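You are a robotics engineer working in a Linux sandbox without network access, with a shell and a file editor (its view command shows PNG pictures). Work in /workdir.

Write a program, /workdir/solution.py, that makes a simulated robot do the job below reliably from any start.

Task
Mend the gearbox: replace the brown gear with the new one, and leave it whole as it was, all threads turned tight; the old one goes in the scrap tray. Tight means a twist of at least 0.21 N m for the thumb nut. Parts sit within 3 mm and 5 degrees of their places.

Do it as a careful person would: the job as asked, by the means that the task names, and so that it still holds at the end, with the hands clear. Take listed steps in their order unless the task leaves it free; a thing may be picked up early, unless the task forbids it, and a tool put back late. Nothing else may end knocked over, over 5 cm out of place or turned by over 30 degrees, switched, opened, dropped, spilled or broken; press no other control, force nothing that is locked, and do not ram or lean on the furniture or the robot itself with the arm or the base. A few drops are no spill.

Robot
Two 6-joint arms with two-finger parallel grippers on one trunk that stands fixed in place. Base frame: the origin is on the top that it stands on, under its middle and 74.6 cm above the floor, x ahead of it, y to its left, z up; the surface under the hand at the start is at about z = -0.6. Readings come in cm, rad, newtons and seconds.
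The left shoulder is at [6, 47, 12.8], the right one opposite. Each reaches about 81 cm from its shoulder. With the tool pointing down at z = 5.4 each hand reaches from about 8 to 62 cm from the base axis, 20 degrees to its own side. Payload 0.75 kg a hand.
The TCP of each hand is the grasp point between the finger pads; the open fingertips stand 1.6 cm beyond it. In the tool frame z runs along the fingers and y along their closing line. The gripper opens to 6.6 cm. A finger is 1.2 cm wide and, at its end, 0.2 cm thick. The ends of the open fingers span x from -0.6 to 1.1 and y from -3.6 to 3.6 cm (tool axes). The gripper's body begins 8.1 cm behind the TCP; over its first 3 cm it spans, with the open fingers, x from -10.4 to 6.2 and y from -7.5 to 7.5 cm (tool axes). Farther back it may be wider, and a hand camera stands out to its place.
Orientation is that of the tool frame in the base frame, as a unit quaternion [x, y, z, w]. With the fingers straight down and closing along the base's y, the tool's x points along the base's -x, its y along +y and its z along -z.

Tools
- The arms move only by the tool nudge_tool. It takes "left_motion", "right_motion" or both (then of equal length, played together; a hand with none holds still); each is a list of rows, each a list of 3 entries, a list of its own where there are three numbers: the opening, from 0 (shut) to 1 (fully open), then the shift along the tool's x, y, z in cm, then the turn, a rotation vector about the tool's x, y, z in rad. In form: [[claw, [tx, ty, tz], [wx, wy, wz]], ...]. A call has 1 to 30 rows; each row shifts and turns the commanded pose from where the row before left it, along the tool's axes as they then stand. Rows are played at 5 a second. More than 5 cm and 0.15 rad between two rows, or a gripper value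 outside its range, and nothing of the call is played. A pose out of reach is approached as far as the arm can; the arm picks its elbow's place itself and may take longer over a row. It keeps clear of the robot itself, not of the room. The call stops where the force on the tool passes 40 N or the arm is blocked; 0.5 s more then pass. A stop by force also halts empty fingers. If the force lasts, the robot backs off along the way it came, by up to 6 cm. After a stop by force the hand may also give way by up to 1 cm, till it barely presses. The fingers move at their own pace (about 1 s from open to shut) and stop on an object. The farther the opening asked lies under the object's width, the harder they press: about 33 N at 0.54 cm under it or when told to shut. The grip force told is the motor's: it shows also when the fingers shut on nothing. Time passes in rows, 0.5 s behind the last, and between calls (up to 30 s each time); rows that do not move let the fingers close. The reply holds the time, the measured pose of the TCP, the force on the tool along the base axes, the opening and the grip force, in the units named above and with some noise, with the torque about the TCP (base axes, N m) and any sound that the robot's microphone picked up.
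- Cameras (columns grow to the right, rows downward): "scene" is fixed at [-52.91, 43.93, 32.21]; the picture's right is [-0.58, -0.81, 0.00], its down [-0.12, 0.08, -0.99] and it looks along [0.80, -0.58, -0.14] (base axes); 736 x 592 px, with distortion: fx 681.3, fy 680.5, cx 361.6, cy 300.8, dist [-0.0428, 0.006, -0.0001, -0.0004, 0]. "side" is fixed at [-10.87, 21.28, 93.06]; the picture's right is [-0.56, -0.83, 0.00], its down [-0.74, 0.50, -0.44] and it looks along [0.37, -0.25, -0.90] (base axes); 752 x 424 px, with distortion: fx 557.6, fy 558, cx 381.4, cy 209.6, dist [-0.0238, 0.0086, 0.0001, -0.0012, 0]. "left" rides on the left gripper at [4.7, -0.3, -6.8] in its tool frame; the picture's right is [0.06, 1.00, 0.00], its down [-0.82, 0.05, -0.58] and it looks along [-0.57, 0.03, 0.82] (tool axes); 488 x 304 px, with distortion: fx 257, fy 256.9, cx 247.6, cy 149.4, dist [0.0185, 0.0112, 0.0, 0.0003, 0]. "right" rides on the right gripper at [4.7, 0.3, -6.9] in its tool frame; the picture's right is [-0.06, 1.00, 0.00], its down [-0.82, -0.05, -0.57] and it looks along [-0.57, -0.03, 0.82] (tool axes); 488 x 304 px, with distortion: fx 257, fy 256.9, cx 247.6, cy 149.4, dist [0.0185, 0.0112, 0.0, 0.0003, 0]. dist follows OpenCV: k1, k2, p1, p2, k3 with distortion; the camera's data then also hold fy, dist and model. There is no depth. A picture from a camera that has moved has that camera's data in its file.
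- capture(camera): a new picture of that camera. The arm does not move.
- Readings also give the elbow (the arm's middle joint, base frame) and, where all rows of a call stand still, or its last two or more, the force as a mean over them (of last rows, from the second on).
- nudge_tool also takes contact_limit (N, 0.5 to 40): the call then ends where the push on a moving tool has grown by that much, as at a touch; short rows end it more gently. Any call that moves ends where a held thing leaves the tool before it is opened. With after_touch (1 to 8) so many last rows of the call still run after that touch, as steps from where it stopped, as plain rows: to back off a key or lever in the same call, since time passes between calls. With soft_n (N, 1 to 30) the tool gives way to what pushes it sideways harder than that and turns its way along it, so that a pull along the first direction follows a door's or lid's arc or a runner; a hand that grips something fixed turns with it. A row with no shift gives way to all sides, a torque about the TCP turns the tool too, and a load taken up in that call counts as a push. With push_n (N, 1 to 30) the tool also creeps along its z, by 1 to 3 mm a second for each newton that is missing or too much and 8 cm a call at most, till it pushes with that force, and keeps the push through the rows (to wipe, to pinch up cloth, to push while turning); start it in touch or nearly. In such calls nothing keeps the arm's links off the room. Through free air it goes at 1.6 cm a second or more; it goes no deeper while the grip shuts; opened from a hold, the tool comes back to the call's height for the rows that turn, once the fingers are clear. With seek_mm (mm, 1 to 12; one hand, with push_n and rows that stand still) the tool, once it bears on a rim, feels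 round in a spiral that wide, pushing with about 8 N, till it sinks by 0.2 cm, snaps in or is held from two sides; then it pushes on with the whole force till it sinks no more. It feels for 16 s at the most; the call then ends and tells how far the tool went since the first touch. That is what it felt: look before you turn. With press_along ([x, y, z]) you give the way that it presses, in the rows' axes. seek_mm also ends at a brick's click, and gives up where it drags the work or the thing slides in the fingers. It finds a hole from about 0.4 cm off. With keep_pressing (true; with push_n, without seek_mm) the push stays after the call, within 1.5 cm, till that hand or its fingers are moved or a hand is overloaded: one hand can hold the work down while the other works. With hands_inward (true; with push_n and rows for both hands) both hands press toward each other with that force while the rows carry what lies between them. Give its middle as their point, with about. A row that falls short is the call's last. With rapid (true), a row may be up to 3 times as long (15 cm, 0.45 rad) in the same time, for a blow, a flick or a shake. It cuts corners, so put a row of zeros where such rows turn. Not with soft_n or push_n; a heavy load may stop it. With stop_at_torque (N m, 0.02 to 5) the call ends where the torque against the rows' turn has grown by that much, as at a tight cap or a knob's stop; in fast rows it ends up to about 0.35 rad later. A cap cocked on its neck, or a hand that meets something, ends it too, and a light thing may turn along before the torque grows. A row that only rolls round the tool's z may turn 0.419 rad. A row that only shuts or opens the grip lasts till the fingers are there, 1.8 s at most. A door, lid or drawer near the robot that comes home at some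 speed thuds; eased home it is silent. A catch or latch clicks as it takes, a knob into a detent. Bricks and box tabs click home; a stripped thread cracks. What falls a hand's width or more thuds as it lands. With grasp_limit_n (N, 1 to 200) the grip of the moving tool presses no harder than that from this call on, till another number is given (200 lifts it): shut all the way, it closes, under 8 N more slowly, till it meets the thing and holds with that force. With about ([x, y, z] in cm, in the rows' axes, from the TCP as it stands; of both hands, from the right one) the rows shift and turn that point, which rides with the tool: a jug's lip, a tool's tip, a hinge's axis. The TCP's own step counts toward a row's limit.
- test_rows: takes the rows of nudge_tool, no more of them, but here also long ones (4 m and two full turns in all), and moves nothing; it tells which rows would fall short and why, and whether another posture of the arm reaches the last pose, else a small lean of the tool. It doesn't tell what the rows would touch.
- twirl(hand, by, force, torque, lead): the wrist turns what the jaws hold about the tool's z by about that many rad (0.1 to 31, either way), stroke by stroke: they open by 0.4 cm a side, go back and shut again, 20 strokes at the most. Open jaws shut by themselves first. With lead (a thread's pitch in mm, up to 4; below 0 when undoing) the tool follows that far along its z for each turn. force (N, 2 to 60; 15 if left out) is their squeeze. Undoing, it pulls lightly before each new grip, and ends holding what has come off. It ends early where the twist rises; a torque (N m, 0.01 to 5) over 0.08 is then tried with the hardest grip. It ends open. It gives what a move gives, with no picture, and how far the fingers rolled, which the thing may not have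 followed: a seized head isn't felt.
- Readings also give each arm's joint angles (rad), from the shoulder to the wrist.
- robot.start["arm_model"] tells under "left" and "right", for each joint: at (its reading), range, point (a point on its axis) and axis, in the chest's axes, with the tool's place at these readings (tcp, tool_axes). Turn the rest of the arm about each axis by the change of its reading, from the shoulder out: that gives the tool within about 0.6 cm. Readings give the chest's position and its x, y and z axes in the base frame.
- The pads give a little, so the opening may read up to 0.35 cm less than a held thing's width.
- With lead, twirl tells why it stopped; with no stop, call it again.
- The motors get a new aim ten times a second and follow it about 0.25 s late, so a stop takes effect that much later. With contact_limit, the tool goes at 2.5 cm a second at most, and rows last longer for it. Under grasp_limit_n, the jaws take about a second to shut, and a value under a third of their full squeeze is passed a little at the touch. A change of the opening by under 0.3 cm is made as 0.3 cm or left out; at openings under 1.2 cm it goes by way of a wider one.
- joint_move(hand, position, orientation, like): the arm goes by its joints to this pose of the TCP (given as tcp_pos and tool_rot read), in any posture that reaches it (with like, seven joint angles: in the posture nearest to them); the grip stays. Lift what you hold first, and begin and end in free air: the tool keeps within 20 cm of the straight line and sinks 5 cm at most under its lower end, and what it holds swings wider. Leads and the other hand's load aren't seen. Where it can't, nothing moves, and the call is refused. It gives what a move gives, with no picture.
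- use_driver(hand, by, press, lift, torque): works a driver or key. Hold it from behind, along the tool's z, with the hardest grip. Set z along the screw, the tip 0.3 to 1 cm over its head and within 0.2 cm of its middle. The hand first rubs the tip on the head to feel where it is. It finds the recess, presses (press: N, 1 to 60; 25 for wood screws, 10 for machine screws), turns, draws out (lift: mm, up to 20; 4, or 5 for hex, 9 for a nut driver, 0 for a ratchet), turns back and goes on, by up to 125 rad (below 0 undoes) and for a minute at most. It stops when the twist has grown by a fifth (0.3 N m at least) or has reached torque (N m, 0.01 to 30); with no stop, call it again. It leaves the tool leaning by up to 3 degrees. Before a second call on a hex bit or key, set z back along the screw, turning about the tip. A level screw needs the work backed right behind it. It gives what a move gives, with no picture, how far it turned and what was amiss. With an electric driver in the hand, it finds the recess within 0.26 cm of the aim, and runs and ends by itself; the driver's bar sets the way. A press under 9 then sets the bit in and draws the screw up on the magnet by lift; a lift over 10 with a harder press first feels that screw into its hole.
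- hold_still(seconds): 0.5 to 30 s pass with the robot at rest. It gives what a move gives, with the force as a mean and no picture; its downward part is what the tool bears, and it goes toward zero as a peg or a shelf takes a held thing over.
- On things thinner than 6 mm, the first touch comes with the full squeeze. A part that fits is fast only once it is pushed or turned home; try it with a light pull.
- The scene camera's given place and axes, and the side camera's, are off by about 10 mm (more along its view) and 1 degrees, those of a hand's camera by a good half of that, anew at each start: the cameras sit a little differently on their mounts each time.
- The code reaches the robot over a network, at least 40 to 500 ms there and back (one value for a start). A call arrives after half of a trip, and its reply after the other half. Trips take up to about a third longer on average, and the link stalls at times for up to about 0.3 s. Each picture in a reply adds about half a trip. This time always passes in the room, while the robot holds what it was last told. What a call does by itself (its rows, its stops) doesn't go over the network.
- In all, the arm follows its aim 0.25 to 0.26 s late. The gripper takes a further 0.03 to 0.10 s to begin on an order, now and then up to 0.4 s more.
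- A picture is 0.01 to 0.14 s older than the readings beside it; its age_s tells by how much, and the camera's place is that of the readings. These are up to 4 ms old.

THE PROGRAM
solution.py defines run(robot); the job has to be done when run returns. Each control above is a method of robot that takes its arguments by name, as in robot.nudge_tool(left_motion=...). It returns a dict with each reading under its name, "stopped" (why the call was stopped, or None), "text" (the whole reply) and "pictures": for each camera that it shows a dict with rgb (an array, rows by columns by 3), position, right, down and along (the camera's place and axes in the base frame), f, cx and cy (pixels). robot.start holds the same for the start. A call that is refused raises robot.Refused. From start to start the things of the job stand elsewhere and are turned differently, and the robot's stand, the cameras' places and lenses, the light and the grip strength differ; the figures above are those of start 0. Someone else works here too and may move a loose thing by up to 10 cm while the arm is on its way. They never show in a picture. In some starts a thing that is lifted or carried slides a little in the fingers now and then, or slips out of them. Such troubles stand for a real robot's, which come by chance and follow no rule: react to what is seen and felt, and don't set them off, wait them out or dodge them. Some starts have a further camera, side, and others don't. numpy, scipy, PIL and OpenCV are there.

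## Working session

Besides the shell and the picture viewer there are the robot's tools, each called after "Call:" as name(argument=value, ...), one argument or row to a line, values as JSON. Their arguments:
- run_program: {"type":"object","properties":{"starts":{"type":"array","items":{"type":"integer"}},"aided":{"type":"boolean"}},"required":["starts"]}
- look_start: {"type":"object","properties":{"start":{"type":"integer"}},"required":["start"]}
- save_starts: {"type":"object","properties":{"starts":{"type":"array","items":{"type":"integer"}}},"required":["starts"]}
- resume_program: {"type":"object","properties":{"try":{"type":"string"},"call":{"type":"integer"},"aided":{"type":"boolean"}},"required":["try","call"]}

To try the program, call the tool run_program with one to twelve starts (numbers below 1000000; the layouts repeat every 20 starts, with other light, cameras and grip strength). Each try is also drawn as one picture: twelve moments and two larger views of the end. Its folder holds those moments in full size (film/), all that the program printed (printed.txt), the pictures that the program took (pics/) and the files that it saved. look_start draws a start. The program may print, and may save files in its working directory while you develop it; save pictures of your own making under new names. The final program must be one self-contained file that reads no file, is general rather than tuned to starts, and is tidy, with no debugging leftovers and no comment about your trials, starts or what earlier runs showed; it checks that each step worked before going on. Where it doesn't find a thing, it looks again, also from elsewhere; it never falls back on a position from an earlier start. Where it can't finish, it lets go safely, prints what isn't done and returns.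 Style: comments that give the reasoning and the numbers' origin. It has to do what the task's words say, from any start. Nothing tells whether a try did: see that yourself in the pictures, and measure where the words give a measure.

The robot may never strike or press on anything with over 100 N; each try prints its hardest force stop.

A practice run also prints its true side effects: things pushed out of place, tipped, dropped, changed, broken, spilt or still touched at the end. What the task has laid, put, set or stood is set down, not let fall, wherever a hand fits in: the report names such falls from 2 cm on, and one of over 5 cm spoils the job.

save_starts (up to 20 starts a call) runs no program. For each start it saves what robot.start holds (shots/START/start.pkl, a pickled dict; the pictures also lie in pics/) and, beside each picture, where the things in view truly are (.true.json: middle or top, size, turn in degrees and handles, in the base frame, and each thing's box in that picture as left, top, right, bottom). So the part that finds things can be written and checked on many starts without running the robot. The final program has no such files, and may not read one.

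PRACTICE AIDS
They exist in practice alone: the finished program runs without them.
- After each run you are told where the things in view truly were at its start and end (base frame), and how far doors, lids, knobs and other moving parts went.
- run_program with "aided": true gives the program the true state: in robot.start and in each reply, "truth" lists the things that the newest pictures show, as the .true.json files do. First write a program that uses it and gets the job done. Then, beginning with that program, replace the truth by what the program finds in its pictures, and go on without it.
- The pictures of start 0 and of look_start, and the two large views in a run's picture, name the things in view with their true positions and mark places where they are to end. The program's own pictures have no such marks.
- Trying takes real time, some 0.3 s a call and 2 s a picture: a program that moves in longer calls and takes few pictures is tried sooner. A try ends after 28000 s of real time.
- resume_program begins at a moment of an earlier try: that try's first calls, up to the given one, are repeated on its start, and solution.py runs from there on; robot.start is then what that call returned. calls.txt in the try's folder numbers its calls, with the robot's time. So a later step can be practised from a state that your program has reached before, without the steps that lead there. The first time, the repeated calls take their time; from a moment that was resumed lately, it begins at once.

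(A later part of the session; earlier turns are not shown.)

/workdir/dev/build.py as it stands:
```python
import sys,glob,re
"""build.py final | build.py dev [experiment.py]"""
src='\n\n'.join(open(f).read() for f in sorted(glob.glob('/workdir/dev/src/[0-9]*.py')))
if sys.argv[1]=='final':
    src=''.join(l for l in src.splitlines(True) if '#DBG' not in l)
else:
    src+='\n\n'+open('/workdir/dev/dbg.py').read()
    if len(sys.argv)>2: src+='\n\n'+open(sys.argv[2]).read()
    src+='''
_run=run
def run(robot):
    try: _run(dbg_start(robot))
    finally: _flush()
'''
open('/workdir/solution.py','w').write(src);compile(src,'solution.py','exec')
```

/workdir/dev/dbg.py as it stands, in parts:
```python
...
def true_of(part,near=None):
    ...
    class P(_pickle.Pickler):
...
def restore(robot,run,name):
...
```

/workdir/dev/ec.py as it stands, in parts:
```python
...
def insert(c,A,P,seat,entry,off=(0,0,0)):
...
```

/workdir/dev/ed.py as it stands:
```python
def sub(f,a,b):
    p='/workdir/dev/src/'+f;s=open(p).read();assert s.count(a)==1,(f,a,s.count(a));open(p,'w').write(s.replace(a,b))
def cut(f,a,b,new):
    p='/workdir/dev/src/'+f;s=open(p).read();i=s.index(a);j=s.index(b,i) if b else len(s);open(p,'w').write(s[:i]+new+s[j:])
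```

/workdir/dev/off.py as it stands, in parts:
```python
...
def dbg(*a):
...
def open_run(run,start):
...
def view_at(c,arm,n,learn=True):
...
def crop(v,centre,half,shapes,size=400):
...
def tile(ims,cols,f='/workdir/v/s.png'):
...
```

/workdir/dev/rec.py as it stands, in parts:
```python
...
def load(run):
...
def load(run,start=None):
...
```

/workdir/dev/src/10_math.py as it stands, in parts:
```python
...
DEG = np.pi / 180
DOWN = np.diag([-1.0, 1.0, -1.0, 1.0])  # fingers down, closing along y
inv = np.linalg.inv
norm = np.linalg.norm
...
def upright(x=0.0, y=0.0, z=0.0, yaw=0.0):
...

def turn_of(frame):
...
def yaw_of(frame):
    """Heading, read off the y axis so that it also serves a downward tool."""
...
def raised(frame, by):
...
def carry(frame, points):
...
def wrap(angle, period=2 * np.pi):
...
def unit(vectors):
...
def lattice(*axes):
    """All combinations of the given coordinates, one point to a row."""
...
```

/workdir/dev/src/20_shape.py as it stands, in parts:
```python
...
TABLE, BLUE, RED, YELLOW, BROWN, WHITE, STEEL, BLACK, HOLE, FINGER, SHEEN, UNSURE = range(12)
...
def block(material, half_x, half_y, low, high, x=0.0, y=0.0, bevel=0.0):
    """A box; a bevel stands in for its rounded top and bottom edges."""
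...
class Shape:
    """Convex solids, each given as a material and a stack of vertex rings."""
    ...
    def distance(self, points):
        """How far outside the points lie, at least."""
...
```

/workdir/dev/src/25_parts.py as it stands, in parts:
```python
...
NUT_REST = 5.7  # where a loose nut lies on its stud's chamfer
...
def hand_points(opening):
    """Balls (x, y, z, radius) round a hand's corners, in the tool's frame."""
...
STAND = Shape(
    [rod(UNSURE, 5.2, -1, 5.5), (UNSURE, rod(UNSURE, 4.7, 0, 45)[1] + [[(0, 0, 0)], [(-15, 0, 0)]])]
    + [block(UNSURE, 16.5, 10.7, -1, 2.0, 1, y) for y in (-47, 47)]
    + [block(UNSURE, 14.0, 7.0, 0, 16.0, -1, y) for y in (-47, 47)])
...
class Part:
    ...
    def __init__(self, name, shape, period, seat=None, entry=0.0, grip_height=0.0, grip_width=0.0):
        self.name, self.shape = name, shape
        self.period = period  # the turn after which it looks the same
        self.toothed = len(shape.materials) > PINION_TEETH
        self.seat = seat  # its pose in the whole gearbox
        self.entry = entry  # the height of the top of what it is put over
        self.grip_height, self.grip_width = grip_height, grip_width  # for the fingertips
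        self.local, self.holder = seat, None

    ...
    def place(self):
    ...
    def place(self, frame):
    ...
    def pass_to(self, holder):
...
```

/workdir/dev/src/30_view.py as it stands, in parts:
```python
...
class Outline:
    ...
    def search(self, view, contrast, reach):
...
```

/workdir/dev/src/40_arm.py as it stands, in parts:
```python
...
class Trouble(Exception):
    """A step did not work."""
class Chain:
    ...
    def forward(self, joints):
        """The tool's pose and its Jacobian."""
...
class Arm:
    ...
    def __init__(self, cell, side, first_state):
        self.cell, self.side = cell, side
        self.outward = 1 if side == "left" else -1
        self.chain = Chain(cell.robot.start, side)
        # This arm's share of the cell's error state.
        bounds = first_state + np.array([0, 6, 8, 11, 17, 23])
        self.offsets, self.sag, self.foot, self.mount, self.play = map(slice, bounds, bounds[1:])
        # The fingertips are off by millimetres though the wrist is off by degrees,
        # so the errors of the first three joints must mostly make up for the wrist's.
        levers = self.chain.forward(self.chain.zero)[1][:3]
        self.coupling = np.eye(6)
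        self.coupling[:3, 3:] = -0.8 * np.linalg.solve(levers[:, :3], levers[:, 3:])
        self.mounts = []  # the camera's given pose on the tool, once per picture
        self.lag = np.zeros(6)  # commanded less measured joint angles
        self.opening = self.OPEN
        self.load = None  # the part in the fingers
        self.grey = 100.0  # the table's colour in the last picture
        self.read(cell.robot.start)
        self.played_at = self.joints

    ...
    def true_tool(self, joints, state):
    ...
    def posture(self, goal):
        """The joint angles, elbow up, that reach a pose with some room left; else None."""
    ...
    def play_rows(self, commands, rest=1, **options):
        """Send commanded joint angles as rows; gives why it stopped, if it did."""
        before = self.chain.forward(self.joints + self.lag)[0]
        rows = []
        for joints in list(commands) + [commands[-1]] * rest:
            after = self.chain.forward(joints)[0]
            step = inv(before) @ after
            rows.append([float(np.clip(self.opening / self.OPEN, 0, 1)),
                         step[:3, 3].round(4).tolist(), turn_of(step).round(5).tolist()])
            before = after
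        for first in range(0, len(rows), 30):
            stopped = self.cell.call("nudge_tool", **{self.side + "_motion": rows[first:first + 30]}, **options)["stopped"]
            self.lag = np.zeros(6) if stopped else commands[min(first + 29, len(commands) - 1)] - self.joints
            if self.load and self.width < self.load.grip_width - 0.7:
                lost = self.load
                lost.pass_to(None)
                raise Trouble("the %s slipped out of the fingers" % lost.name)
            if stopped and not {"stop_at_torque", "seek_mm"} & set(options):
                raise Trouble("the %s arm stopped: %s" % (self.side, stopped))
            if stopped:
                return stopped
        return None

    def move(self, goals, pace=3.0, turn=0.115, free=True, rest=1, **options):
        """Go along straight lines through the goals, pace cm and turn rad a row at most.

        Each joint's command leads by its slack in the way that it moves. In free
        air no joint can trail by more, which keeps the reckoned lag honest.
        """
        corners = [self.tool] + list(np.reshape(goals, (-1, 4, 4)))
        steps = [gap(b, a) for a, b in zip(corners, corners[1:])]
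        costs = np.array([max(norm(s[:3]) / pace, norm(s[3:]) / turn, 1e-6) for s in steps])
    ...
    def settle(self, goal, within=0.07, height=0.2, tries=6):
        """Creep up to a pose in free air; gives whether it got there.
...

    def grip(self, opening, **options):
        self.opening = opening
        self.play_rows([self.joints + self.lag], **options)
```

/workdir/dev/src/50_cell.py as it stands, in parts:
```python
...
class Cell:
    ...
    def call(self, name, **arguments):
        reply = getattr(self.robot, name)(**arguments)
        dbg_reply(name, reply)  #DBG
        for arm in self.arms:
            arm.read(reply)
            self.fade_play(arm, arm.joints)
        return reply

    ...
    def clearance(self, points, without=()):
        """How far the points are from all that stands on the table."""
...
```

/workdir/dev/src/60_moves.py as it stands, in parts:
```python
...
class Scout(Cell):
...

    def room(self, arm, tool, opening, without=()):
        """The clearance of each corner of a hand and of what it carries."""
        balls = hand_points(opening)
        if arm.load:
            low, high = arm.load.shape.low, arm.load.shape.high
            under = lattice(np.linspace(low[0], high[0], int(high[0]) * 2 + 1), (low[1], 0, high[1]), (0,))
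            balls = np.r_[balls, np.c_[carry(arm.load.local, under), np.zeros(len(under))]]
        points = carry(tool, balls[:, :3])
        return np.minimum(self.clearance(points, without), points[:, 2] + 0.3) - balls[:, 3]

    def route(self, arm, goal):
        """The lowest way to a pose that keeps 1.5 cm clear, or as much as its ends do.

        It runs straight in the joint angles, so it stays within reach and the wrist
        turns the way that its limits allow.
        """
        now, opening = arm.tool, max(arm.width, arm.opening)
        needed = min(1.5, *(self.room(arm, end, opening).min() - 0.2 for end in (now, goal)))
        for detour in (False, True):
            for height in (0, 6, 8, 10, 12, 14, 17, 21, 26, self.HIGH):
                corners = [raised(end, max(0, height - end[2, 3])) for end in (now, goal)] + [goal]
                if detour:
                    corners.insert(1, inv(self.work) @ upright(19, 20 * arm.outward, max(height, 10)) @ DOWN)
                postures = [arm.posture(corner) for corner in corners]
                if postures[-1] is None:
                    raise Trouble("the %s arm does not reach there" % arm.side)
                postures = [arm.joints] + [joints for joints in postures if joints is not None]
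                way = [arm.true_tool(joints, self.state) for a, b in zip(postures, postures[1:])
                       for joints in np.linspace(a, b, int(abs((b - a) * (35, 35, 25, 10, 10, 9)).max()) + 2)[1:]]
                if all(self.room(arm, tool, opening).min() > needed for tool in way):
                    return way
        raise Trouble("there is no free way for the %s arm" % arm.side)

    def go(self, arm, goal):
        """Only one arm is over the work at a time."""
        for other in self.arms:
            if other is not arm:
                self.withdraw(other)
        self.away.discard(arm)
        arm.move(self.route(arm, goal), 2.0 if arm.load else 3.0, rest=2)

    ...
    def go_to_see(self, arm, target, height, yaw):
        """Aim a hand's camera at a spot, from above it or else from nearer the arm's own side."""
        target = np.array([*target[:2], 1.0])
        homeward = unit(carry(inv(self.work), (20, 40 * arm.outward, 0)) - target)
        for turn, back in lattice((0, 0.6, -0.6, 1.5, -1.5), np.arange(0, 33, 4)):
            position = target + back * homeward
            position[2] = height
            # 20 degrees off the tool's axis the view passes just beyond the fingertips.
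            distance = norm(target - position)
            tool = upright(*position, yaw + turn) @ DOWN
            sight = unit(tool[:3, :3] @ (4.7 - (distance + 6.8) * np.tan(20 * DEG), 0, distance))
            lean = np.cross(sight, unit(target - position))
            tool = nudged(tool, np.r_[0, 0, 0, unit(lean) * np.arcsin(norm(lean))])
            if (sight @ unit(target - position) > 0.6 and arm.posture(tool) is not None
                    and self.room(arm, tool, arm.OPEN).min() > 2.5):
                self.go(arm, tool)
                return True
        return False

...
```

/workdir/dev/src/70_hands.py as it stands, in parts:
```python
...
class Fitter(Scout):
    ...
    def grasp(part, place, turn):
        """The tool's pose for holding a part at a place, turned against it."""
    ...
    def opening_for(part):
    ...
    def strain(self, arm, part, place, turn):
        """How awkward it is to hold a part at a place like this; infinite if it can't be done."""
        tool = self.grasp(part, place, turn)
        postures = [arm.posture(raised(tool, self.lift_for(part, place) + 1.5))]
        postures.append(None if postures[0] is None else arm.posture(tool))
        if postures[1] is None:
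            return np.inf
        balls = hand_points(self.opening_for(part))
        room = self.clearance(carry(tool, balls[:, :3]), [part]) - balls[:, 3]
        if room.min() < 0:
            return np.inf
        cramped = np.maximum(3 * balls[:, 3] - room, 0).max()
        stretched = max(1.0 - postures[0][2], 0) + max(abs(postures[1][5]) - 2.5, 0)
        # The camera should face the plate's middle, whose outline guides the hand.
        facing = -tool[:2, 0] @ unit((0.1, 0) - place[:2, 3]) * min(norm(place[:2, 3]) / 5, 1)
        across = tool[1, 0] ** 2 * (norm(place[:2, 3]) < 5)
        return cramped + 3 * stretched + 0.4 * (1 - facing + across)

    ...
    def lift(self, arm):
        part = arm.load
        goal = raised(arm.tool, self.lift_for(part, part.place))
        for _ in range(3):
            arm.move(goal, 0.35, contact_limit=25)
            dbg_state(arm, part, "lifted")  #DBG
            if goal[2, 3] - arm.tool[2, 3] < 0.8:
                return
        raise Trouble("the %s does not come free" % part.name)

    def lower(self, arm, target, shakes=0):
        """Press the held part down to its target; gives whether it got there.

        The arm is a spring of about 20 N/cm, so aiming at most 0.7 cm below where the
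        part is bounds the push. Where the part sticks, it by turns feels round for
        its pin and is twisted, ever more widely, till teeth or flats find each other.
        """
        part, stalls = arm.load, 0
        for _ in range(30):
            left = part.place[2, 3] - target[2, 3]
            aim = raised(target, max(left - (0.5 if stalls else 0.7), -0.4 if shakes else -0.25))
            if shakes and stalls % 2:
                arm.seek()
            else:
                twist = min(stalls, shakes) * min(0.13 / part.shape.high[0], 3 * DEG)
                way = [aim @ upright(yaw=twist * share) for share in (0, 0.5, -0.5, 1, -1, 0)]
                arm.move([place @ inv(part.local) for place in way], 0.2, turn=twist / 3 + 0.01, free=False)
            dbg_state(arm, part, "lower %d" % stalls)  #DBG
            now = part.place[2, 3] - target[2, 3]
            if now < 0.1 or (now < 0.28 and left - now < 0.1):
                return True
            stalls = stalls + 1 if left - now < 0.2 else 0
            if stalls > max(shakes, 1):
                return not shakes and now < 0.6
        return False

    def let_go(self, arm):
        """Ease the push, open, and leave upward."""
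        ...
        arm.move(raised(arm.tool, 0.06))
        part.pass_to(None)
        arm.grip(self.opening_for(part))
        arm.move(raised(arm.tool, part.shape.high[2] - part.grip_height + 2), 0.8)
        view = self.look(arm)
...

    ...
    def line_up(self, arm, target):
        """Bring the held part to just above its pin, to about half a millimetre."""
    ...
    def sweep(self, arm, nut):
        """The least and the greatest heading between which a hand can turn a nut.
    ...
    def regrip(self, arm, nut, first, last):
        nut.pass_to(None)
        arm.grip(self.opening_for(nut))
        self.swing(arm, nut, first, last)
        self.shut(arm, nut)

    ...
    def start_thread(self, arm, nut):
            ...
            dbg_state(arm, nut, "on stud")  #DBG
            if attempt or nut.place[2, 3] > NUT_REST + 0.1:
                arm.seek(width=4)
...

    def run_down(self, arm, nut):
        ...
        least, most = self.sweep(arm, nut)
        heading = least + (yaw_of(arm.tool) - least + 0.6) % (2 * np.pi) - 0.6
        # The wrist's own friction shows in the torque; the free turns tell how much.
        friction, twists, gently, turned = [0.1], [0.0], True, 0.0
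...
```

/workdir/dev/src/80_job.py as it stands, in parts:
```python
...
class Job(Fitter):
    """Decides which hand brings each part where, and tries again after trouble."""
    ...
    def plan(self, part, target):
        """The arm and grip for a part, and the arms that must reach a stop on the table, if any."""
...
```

Call:
run_program(
  starts=[18],
  aided=true,
)

```text
start 18: the program ran to its end; ended at 36 s after 92 calls; force stops 0; side effects: none; picture: runs/034_start18/film.png
truly, at the start (base frame, cm): brass pinion middle [9.4, 10.0, 3.4], turned -84.0 degrees; large gear middle [10.6, 0.0, 2.0], turned -84.0 degrees; new gear middle [1.4, -20.2, 0.6], turned 86.0 degrees; bridge bar middle [10.1, 4.5, 3.8], turned -84.0 degrees; hand wheel middle [9.4, 10.0, 7.2], turned -84.0 degrees; thumb nut middle [8.8, 15.3, 5.2], turned -84.0 degrees; thumb nut middle [11.3, -6.2, 5.2], turned -84.0 degrees; brown gear middle [9.9, 6.0, 2.0], turned -84.0 degrees; scrap top [21.1, -22.8, -0.2], turned -52.0 degrees; scrap tray middle [21.1, -22.8, 0.6], turned -52.0 degrees; leaflet middle [42.4, 20.3, 12.7], turned -86.0 degrees; oil can middle [54.5, -40.7, 8.7], turned -72.0 degrees
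truly, at the end (base frame, cm): brass pinion middle [9.4, 10.0, 3.4], turned -84.0 degrees; large gear middle [10.6, 0.0, 2.0], turned -84.0 degrees; new gear middle [1.4, -20.2, 0.6], turned 86.0 degrees; bridge bar middle [10.1, 4.5, 3.8], turned -84.0 degrees; hand wheel middle [9.4, 10.0, 7.2], turned -84.0 degrees; thumb nut middle [8.8, 15.3, 5.2], turned -84.0 degrees; thumb nut middle [11.3, -6.2, 5.2], turned -84.0 degrees; brown gear middle [9.9, 6.0, 2.0], turned -84.0 degrees; scrap top [21.1, -22.8, -0.2], turned -52.0 degrees; scrap tray middle [21.1, -22.8, 0.6], turned -52.0 degrees; leaflet middle [42.4, 20.3, 12.7], turned -86.0 degrees; oil can middle [54.5, -40.7, 8.7], turned -72.0 degrees
left hand would fall short: row 2 (row 2: joint 6 at its end (1 is at the shoulder); short by 0.1 cm and 0.07 rad; another posture of the arm reaches the last pose)
every row is in reach
every row is in reach
```

```bash
cd /workdir/dev; cat > e2.py <<'E'
def run(robot):
    c=Job(robot)
    for arm in c.arms:
        arm.move([upright(21, y, c.HIGH) @ DOWN for y in (arm.reading[1, 3], 37 * arm.outward)])
    out=[]
    for arm in c.arms:
      for z in (2.5,7,13):
        for b in (-15,15,50,85):
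          for a in np.arange(-2.8,2.9,.7)+.17*arm.outward:
            before=arm.reading;rows=[];P=[]
            for r,aa in [(24,a/2)]+[(r,a) for r in np.arange(21,4,-.7)]:
                x,y=r*np.cos(b*DEG),r*np.sin(b*DEG)*arm.outward
                P.append(upright(x,y,z,np.arctan2(y-47*arm.outward,x-6)+aa)@DOWN)
            for p in P:
                s=inv(before)@p;rows.append([.68,s[:3,3].tolist(),turn_of(s).tolist()]);before=p
            try: t=robot.test_rows(**{arm.side+'_motion':rows})['text']
            except robot.Refused as e: t='REFUSED '+str(e)
            out.append((arm.side,P,t))
    _pickle.dump(out,open('probe.pkl','wb'))
E
python3 build.py dev e2.py
```

```text
(no output)
```

Call:
run_program(
  starts=[18],
  aided=true,
)

```text
start 18: the program ran to its end; ended at 75 s after 218 calls; force stops 0; side effects: none; picture: runs/035_start18/film.png
truly, at the start (base frame, cm): brass pinion middle [9.4, 10.0, 3.4], turned -84.0 degrees; large gear middle [10.6, 0.0, 2.0], turned -84.0 degrees; new gear middle [1.4, -20.2, 0.6], turned 86.0 degrees; bridge bar middle [10.1, 4.5, 3.8], turned -84.0 degrees; hand wheel middle [9.4, 10.0, 7.2], turned -84.0 degrees; thumb nut middle [8.8, 15.3, 5.2], turned -84.0 degrees; thumb nut middle [11.3, -6.2, 5.2], turned -84.0 degrees; brown gear middle [9.9, 6.0, 2.0], turned -84.0 degrees; scrap top [21.1, -22.8, -0.2], turned -52.0 degrees; scrap tray middle [21.1, -22.8, 0.6], turned -52.0 degrees; leaflet middle [42.4, 20.3, 12.7], turned -86.0 degrees; oil can middle [54.5, -40.7, 8.7], turned -72.0 degrees
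truly, at the end (base frame, cm): brass pinion middle [9.4, 10.0, 3.4], turned -84.0 degrees; large gear middle [10.6, 0.0, 2.0], turned -84.0 degrees; new gear middle [1.4, -20.2, 0.6], turned 86.0 degrees; bridge bar middle [10.1, 4.5, 3.8], turned -84.0 degrees; hand wheel middle [9.4, 10.0, 7.2], turned -84.0 degrees; thumb nut middle [8.8, 15.3, 5.2], turned -84.0 degrees; thumb nut middle [11.3, -6.2, 5.2], turned -84.0 degrees; brown gear middle [9.9, 6.0, 2.0], turned -84.0 degrees; scrap top [21.1, -22.8, -0.2], turned -52.0 degrees; scrap tray middle [21.1, -22.8, 0.6], turned -52.0 degrees; leaflet middle [42.4, 20.3, 12.7], turned -86.0 degrees; oil can middle [54.5, -40.7, 8.7], turned -72.0 degrees
```

```bash
cd /workdir/dev; cat > pb.py <<'E'
from off import *
import re,collections
O=pickle.load(open('/workdir/runs/035_start18/probe.pkl','rb'))
print(collections.Counter(re.sub(r'[\d.]+','N',t.split('(row')[-1].split(';')[0]) for _,_,t in O))
B=hand_points(4.5);D=[]
for side,P,t in O:
    m=re.search(r'row (\d+)',t)
    if m and 'body' in t:
        p=P[int(m[1])-1];D.append(p);d=STAND.distance(carry(p,B[:,:3]))-B[:,3];k=d.argmin()
        if d[k]>-.2: print(side[0],m[1],p[:3,3],round(yaw_of(p)/DEG),'%.1f'%d[k],B[k,:3],carry(p,B[k,:3]))
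print(len(D));pickle.dump(D,open('/tmp/blocked.pkl','wb'))
E
python3 pb.py | cut -c1-150 | head -70
```

```text
Counter({" N: the arm would meet the robot's body": 195, 'every row is in reach': 21})
l 18 [ 9.47 -2.54  2.5 ] -116 -0.1 [-2.6 -7.5 -8.1] [ 1.59 -1.54 10.6 ]
l 18 [ 9.47 -2.54  2.5 ] -76 -0.1 [ 2.6 -7.5 -8.1] [ 1.56 -1.79 10.6 ]
l 18 [ 9.47 -2.54  2.5 ] 44 0.3 [ 1.6   3.85 -2.  ] [ 5.64 -0.88  4.5 ]
l 18 [ 9.47 -2.54  2.5 ] 84 0.4 [-2.6  7.5 -8.1] [ 2.27  0.81 10.6 ]
l 18 [9.47 2.54 2.5 ] 124 -0.1 [-2.6  7.5 -8.1] [ 1.79  0.53 10.6 ]
l 19 [8.79 2.36 2.5 ] -117 0.0 [-1.5  -3.85 -2.  ] [4.68 2.75 4.5 ]
l 18 [9.47 2.54 2.5 ] -76 0.6 [ 2.6 -7.5 -8.1] [ 1.56  3.22 10.6 ]
l 18 [9.47 2.54 2.5 ] 85 -0.1 [ 2.6  7.5 -8.1] [ 1.76  0.65 10.6 ]
l 19 [5.85 6.97 2.5 ] 0 -0.1 [ 1.6  -3.85 -2.  ] [4.23 3.13 4.5 ]
l 22 [ 6.76 -1.81  7.  ] 41 -0.2 [ 2.6  7.5 -8.1] [-0.12  2.15 15.1 ]
l 21 [ 7.44 -1.99  7.  ] 82 0.1 [-0.15  2.35  1.45] [ 5.13 -1.51  5.55]
l 21 [7.44 1.99 7.  ] -78 0.1 [ 2.6 -7.5 -8.1] [-0.43  3.04 15.1 ]
l 22 [6.76 1.81 7.  ] -39 -0.1 [ 0.9  -2.35  1.45] [4.58 0.56 5.55]
l 20 [5.4  6.43 7.  ] 159 -0.2 [-2.6  7.5 -8.1] [ 0.24  0.4  15.1 ]
l 24 [ 3.6   4.29 13.  ] 156 -0.0 [-2.7   5.15 -5.  ] [-0.95  0.67 18.  ]
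r 18 [9.47 2.54 2.5 ] -84 0.4 [-2.6 -7.5 -8.1] [ 2.27 -0.81 10.6 ]
r 18 [9.47 2.54 2.5 ] -44 0.3 [ 1.6  -3.85 -2.  ] [5.64 0.88 4.5 ]
r 18 [9.47 2.54 2.5 ] 76 -0.1 [ 2.6  7.5 -8.1] [ 1.56  1.79 10.6 ]
r 18 [9.47 2.54 2.5 ] 116 -0.1 [-2.6  7.5 -8.1] [ 1.59  1.54 10.6 ]
r 18 [ 9.47 -2.54  2.5 ] -85 -0.1 [ 2.6 -7.5 -8.1] [ 1.76 -0.65 10.6 ]
r 18 [ 9.47 -2.54  2.5 ] 76 0.6 [ 2.6  7.5 -8.1] [ 1.56 -3.22 10.6 ]
r 19 [ 8.79 -2.36  2.5 ] 117 0.0 [-1.5   3.85 -2.  ] [ 4.68 -2.75  4.5 ]
r 18 [ 9.47 -2.54  2.5 ] -124 -0.1 [-2.6 -7.5 -8.1] [ 1.79 -0.53 10.6 ]
r 19 [ 5.85 -6.97  2.5 ] 0 -0.1 [ 1.6   3.85 -2.  ] [ 4.23 -3.13  4.5 ]
r 21 [7.44 1.99 7.  ] -82 0.1 [-0.15 -2.35  1.45] [5.13 1.51 5.55]
r 22 [6.76 1.81 7.  ] -41 -0.2 [ 2.6 -7.5 -8.1] [-0.12 -2.15 15.1 ]
r 22 [ 6.76 -1.81  7.  ] 39 -0.1 [0.9  2.35 1.45] [ 4.58 -0.56  5.55]
r 21 [ 7.44 -1.99  7.  ] 78 0.1 [ 2.6  7.5 -8.1] [-0.43 -3.04 15.1 ]
r 24 [ 5.41  1.45 13.  ] -79 -0.2 [ 2.6 -7.5 -8.1] [-2.44  2.63 21.1 ]
r 24 [ 5.41 -1.45 13.  ] 81 -0.0 [ 2.6  7.5 -8.1] [-2.41 -2.84 21.1 ]
r 24 [ 3.6  -4.29 13.  ] -156 -0.0 [-2.7  -5.15 -5.  ] [-0.95 -0.67 18.  ]
195
```

```bash
cd /workdir/dev; cat > sq.py <<'E'
from off import *
from off import _D
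import re
ims=[]
SQ=Shape([block(STEEL,.5,.5,3.8,5.3)])
for run,s in [(31,13),(31,18),(30,4),(30,5),(30,9),(31,22)]:
    rb=open_run(run,s);c=restore(rb,run,'s6');n0=rb.n
    n=[i for i in range(n0,n0+10) if rb.log[i][0]=='capture' and i>n0][0]
    arm=[a for a in c.arms if a.side==rb.log[n][1]['camera']][0]
    v=view_at(c,arm,n);t=true_of(c.pinion);print(s,t)
    ims+=[crop(v,(-5.5,0,5.3),2,[],260),crop(v,(-5.5,0,5.3),2,[(SQ,upright(t[0],t[1],1.4,t[3]*DEG))],260)]
tile(ims,6)
E
python3 sq.py
```

```text
13 [-5.55 -0.03  1.38 -0.14  0.  ]Traceback (most recent call last):
  File "/workdir/dev/sq.py", line 10, in <module>
    v=view_at(c,arm,n);t=true_of(c.pinion);print(s,t)
  File "/workdir/dev/off.py", line 29, in view_at
    return c.look(arm) if learn else c.snap(arm)
           ~~~~~~^^^^^
  File "src", line 920, in look
  File "src", line 833, in snap
  File "/workdir/dev/off.py", line 19, in call
    s.n+=1;n,_,r=s.log[s.n-s.base];assert n==name,(s.n,n,name)
                                          ^^^^^^^
AssertionError: (362, 'nudge_tool', 'capture')
```

View /workdir/v/s.png

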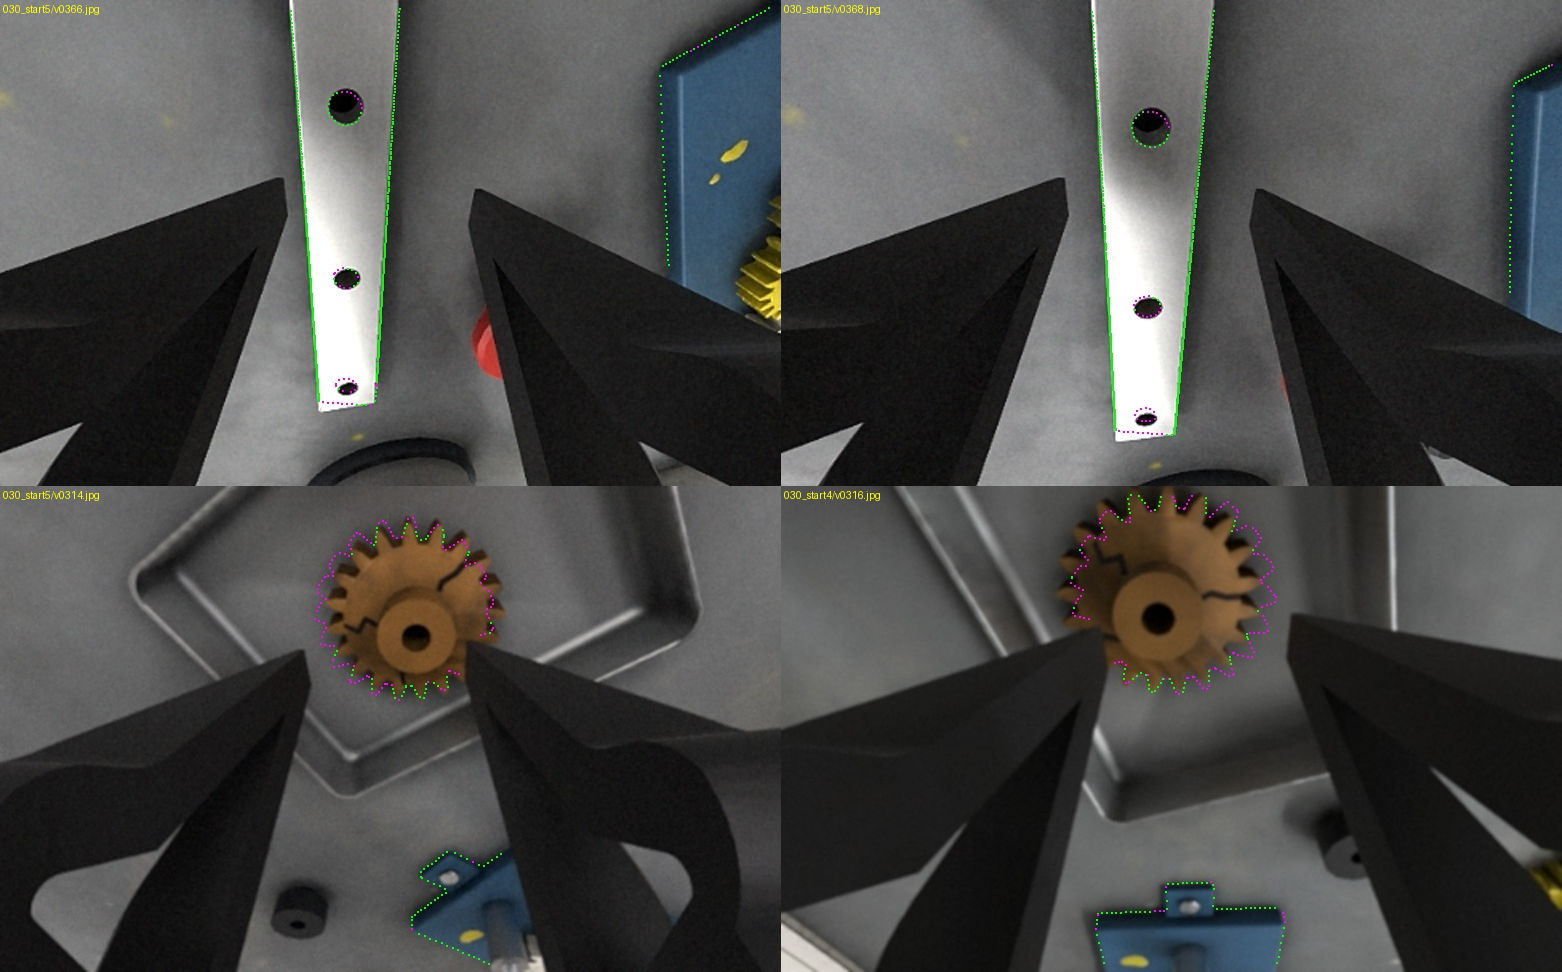

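```bash
cd /workdir/dev; python3 - <<'E'
from ed import *
# out of reach, refusals
cut('40_arm.py','        for first in range(0, len(rows), 30):','    def move(','''        for first in range(0, len(rows), 30):
            reply = self.cell.call("nudge_tool", **{self.side + "_motion": rows[first:first + 30]}, **options)
            stopped, short = reply["stopped"], "out of reach" in reply["text"]
            # After either, the controller commands the pose that the arm has got to.
            self.lag = np.zeros(6) if stopped or short else commands[min(first + 29, len(commands) - 1)] - self.joints
            if self.load and self.width < self.held_width - 0.7:
                lost = self.load
                lost.pass_to(None)
                raise Trouble("the %s slipped out of the fingers" % lost.name)
            if short:
                self.berth += 0.5
                raise Trouble("the %s arm fell short of its way" % self.side)
            if stopped and not {"stop_at_torque", "seek_mm"} & set(options):
                raise Trouble("the %s arm met something" % self.side)
            if stopped:
                return True
        return False

''')
sub('40_arm.py','gives why it stopped, if it did.','gives whether a stop that was asked for came.')
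sub('40_arm.py','''        self.load = None  # the part in the fingers
''','''        self.load, self.held_width = None, 0.0  # the part in the fingers
        self.berth = 0.8  # extra room for the stand; it grows if the controller wants more
''')
sub('40_arm.py','''        self.play_rows([self.joints + self.lag], **options)
''','''        self.play_rows([self.joints + self.lag], **options)

    def release(self, opening):
        """Open the fingers. If a push was left over, the hand springs aside; bring it back."""
        tool = self.tool
        self.load.pass_to(None)
        self.grip(opening)
        self.lag = np.zeros(6)
        if norm((self.tool - tool)[:2, 3]) > 0.3:
            dbg("SPRANG", (self.tool - tool)[:3, 3])  #DBG
            self.settle(tool, 0.2, 0.3, 4)
''')
sub('40_arm.py','''    def grip(self, opening, **options):
        self.opening = opening
        self.play_rows([self.joints + self.lag], **options)''','''    def grip(self, opening):
        self.opening = opening
        self.play_rows([self.joints + self.lag])
        self.held_width = self.width''')
sub('50_cell.py','''        reply = getattr(self.robot, name)(**arguments)
''','''        try:
            reply = getattr(self.robot, name)(**arguments)
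        except self.robot.Refused as refusal:
            raise Trouble("a move was refused: %s" % refusal) from refusal
''')
sub('70_hands.py','''        part.pass_to(None)
        arm.grip(self.opening_for(part))
''','''        arm.release(self.opening_for(part))
''')
sub('70_hands.py','''        nut.pass_to(None)
        arm.grip(self.opening_for(nut))
''','''        arm.release(self.opening_for(nut))
''')
sub('70_hands.py','''        heading = least + (yaw_of(arm.tool) - least + 0.6) % (2 * np.pi) - 0.6
''','''        # The wrist's angle tells on which side of its stop the hand is.
        heading = least + arm.posture(self.grasp(nut, nut.seat, least))[5] - arm.joints[5]
        heading += wrap(yaw_of(arm.tool) - heading)
''')
sub('70_hands.py','if shakes and stalls % 2:','if shakes and stalls % 2 and left > 0.3:')
sub('70_hands.py','if attempt or nut.place[2, 3] > NUT_REST + 0.1:','if attempt or (nut.place[2, 3] > NUT_REST + 0.1 and norm((nut.place - target)[:2, 3]) > 0.09):')
# room by joints
cut('60_moves.py','    def room(','    def route(','''    def room(self, arm, joints, opening, without=(), loaded=True):
        """The clearance of each corner of a hand, and of what it carries, in a posture."""
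        balls = hand_points(opening)
        if arm.load and loaded:
            balls = np.r_[balls, np.pad(carry(arm.load.local, arm.load.skin), ((0, 0), (0, 1)))]
        points = carry(arm.true_tool(joints, self.state), balls[:, :3])
        # The controller guards the stand by where it takes the hand to be.
        guarded = STAND.distance(carry(arm.chain.forward(joints)[0], balls[:, :3])) - arm.berth
        return np.min([self.clearance(points, without), points[:, 2] + 0.3, guarded], 0) - balls[:, 3]

''')
cut('60_moves.py','        now, opening = arm.tool','    def go(self','''        opening, last = max(arm.width, arm.opening), arm.posture(goal)
        if last is None:
            raise Trouble("the %s arm does not reach there" % arm.side)
        needed = min(1.5, *(self.room(arm, end, opening).min() - 0.2 for end in (arm.joints, last)))
        for detour in (False, True):
            for height in (0, 6, 8, 10, 12, 14, 17, 21, 26, self.HIGH):
                corners = [raised(end, max(0, height - end[2, 3])) for end in (arm.tool, goal)]
                if detour:
                    corners.insert(1, inv(self.work) @ upright(19, 20 * arm.outward, max(height, 10)) @ DOWN)
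                postures = [joints for joints in (arm.joints, *map(arm.posture, corners), last) if joints is not None]
                way = [joints for a, b in zip(postures, postures[1:])  # about one to the centimetre
                       for joints in np.linspace(a, b, int(abs((b - a) * (35, 35, 25, 10, 10, 9)).max()) + 2)[1:]]
                if all(self.room(arm, joints, opening).min() > needed for joints in way):
                    return [arm.true_tool(joints, self.state) for joints in way]
        raise Trouble("there is no free way for the %s arm" % arm.side)

''')
sub('60_moves.py','''            if (sight @ unit(target - position) > 0.6 and arm.posture(tool) is not None
                    and self.room(arm, tool, arm.OPEN).min() > 2.5):
''','''            joints = arm.posture(tool) if sight @ unit(target - position) > 0.6 else None
            if joints is not None and self.room(arm, joints, arm.OPEN).min() > 2.5:
''')
sub('70_hands.py','''        balls = hand_points(self.opening_for(part))
        room = self.clearance(carry(tool, balls[:, :3]), [part]) - balls[:, 3]
''','''        room = self.room(arm, postures[1], self.opening_for(part), [part], loaded=False)
''')
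sub('70_hands.py','3 * balls[:, 3] - room','3 * hand_points(0)[:, 3] - room')
sub('25_parts.py','''        self.seat = seat  #''','''        line = np.linspace(shape.low, shape.high, 25)[:, 0]
        points = np.r_[shape.vertices, lattice(line, shape.high[1] * np.array((-1, 1)), (0,))]
        points = points[shape.distance(points) < 0.05]
        self.skin = points[np.unique(points.round(), axis=0, return_index=True)[1]]  # a centimetre apart
        self.seat = seat  #''')
sub('70_hands.py','''        for _ in range(3):
            self.line_up(arm, target)
            seated = self.lower(arm, target, shakes=4)''','''        # The pinion's teeth do not tell if it has turned by a whole one, and its square with it.
        for teeth in (0, 0, 1, -1):
            turned = target @ upright(yaw=teeth * self.pinion.period * (part is self.wheel))
            self.line_up(arm, turned)
            seated = self.lower(arm, turned, shakes=4)''')
E
python3 - <<'E'
from off import *
rb=open_run(31,18);c=Job(rb);print([(p.name,len(p.skin)) for p in (c.wheel,c.bar,c.new,c.nuts[0])])
for run,s in [(31,18),(31,21),(31,13),(29,3),(30,10)]:
    rb=open_run(run,s);c=restore(rb,run,'s1')
    for a in c.arms: a.berth=.8
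    for nut in c.nuts:
        arm,turn,_=c.plan(nut,None);print(s,arm.side,np.array(c.sweep(arm,nut))/DEG)
E
```

```text
[('hand wheel', 53), ('bridge bar', 68), ('new gear', 72), ('thumb nut', 25)]
18 left [202.5 472.5]
18 right [ 22.5 202.5]
21 left [337.5 517.5]
21 right [ 22.5 292.5]
13 left [202.5 472.5]
13 right [337.5 607.5]
3 left [202.5 472.5]
3 right [ 22.5 292.5]
10 left [247.5 517.5]
10 right [ 22.5 292.5]
```

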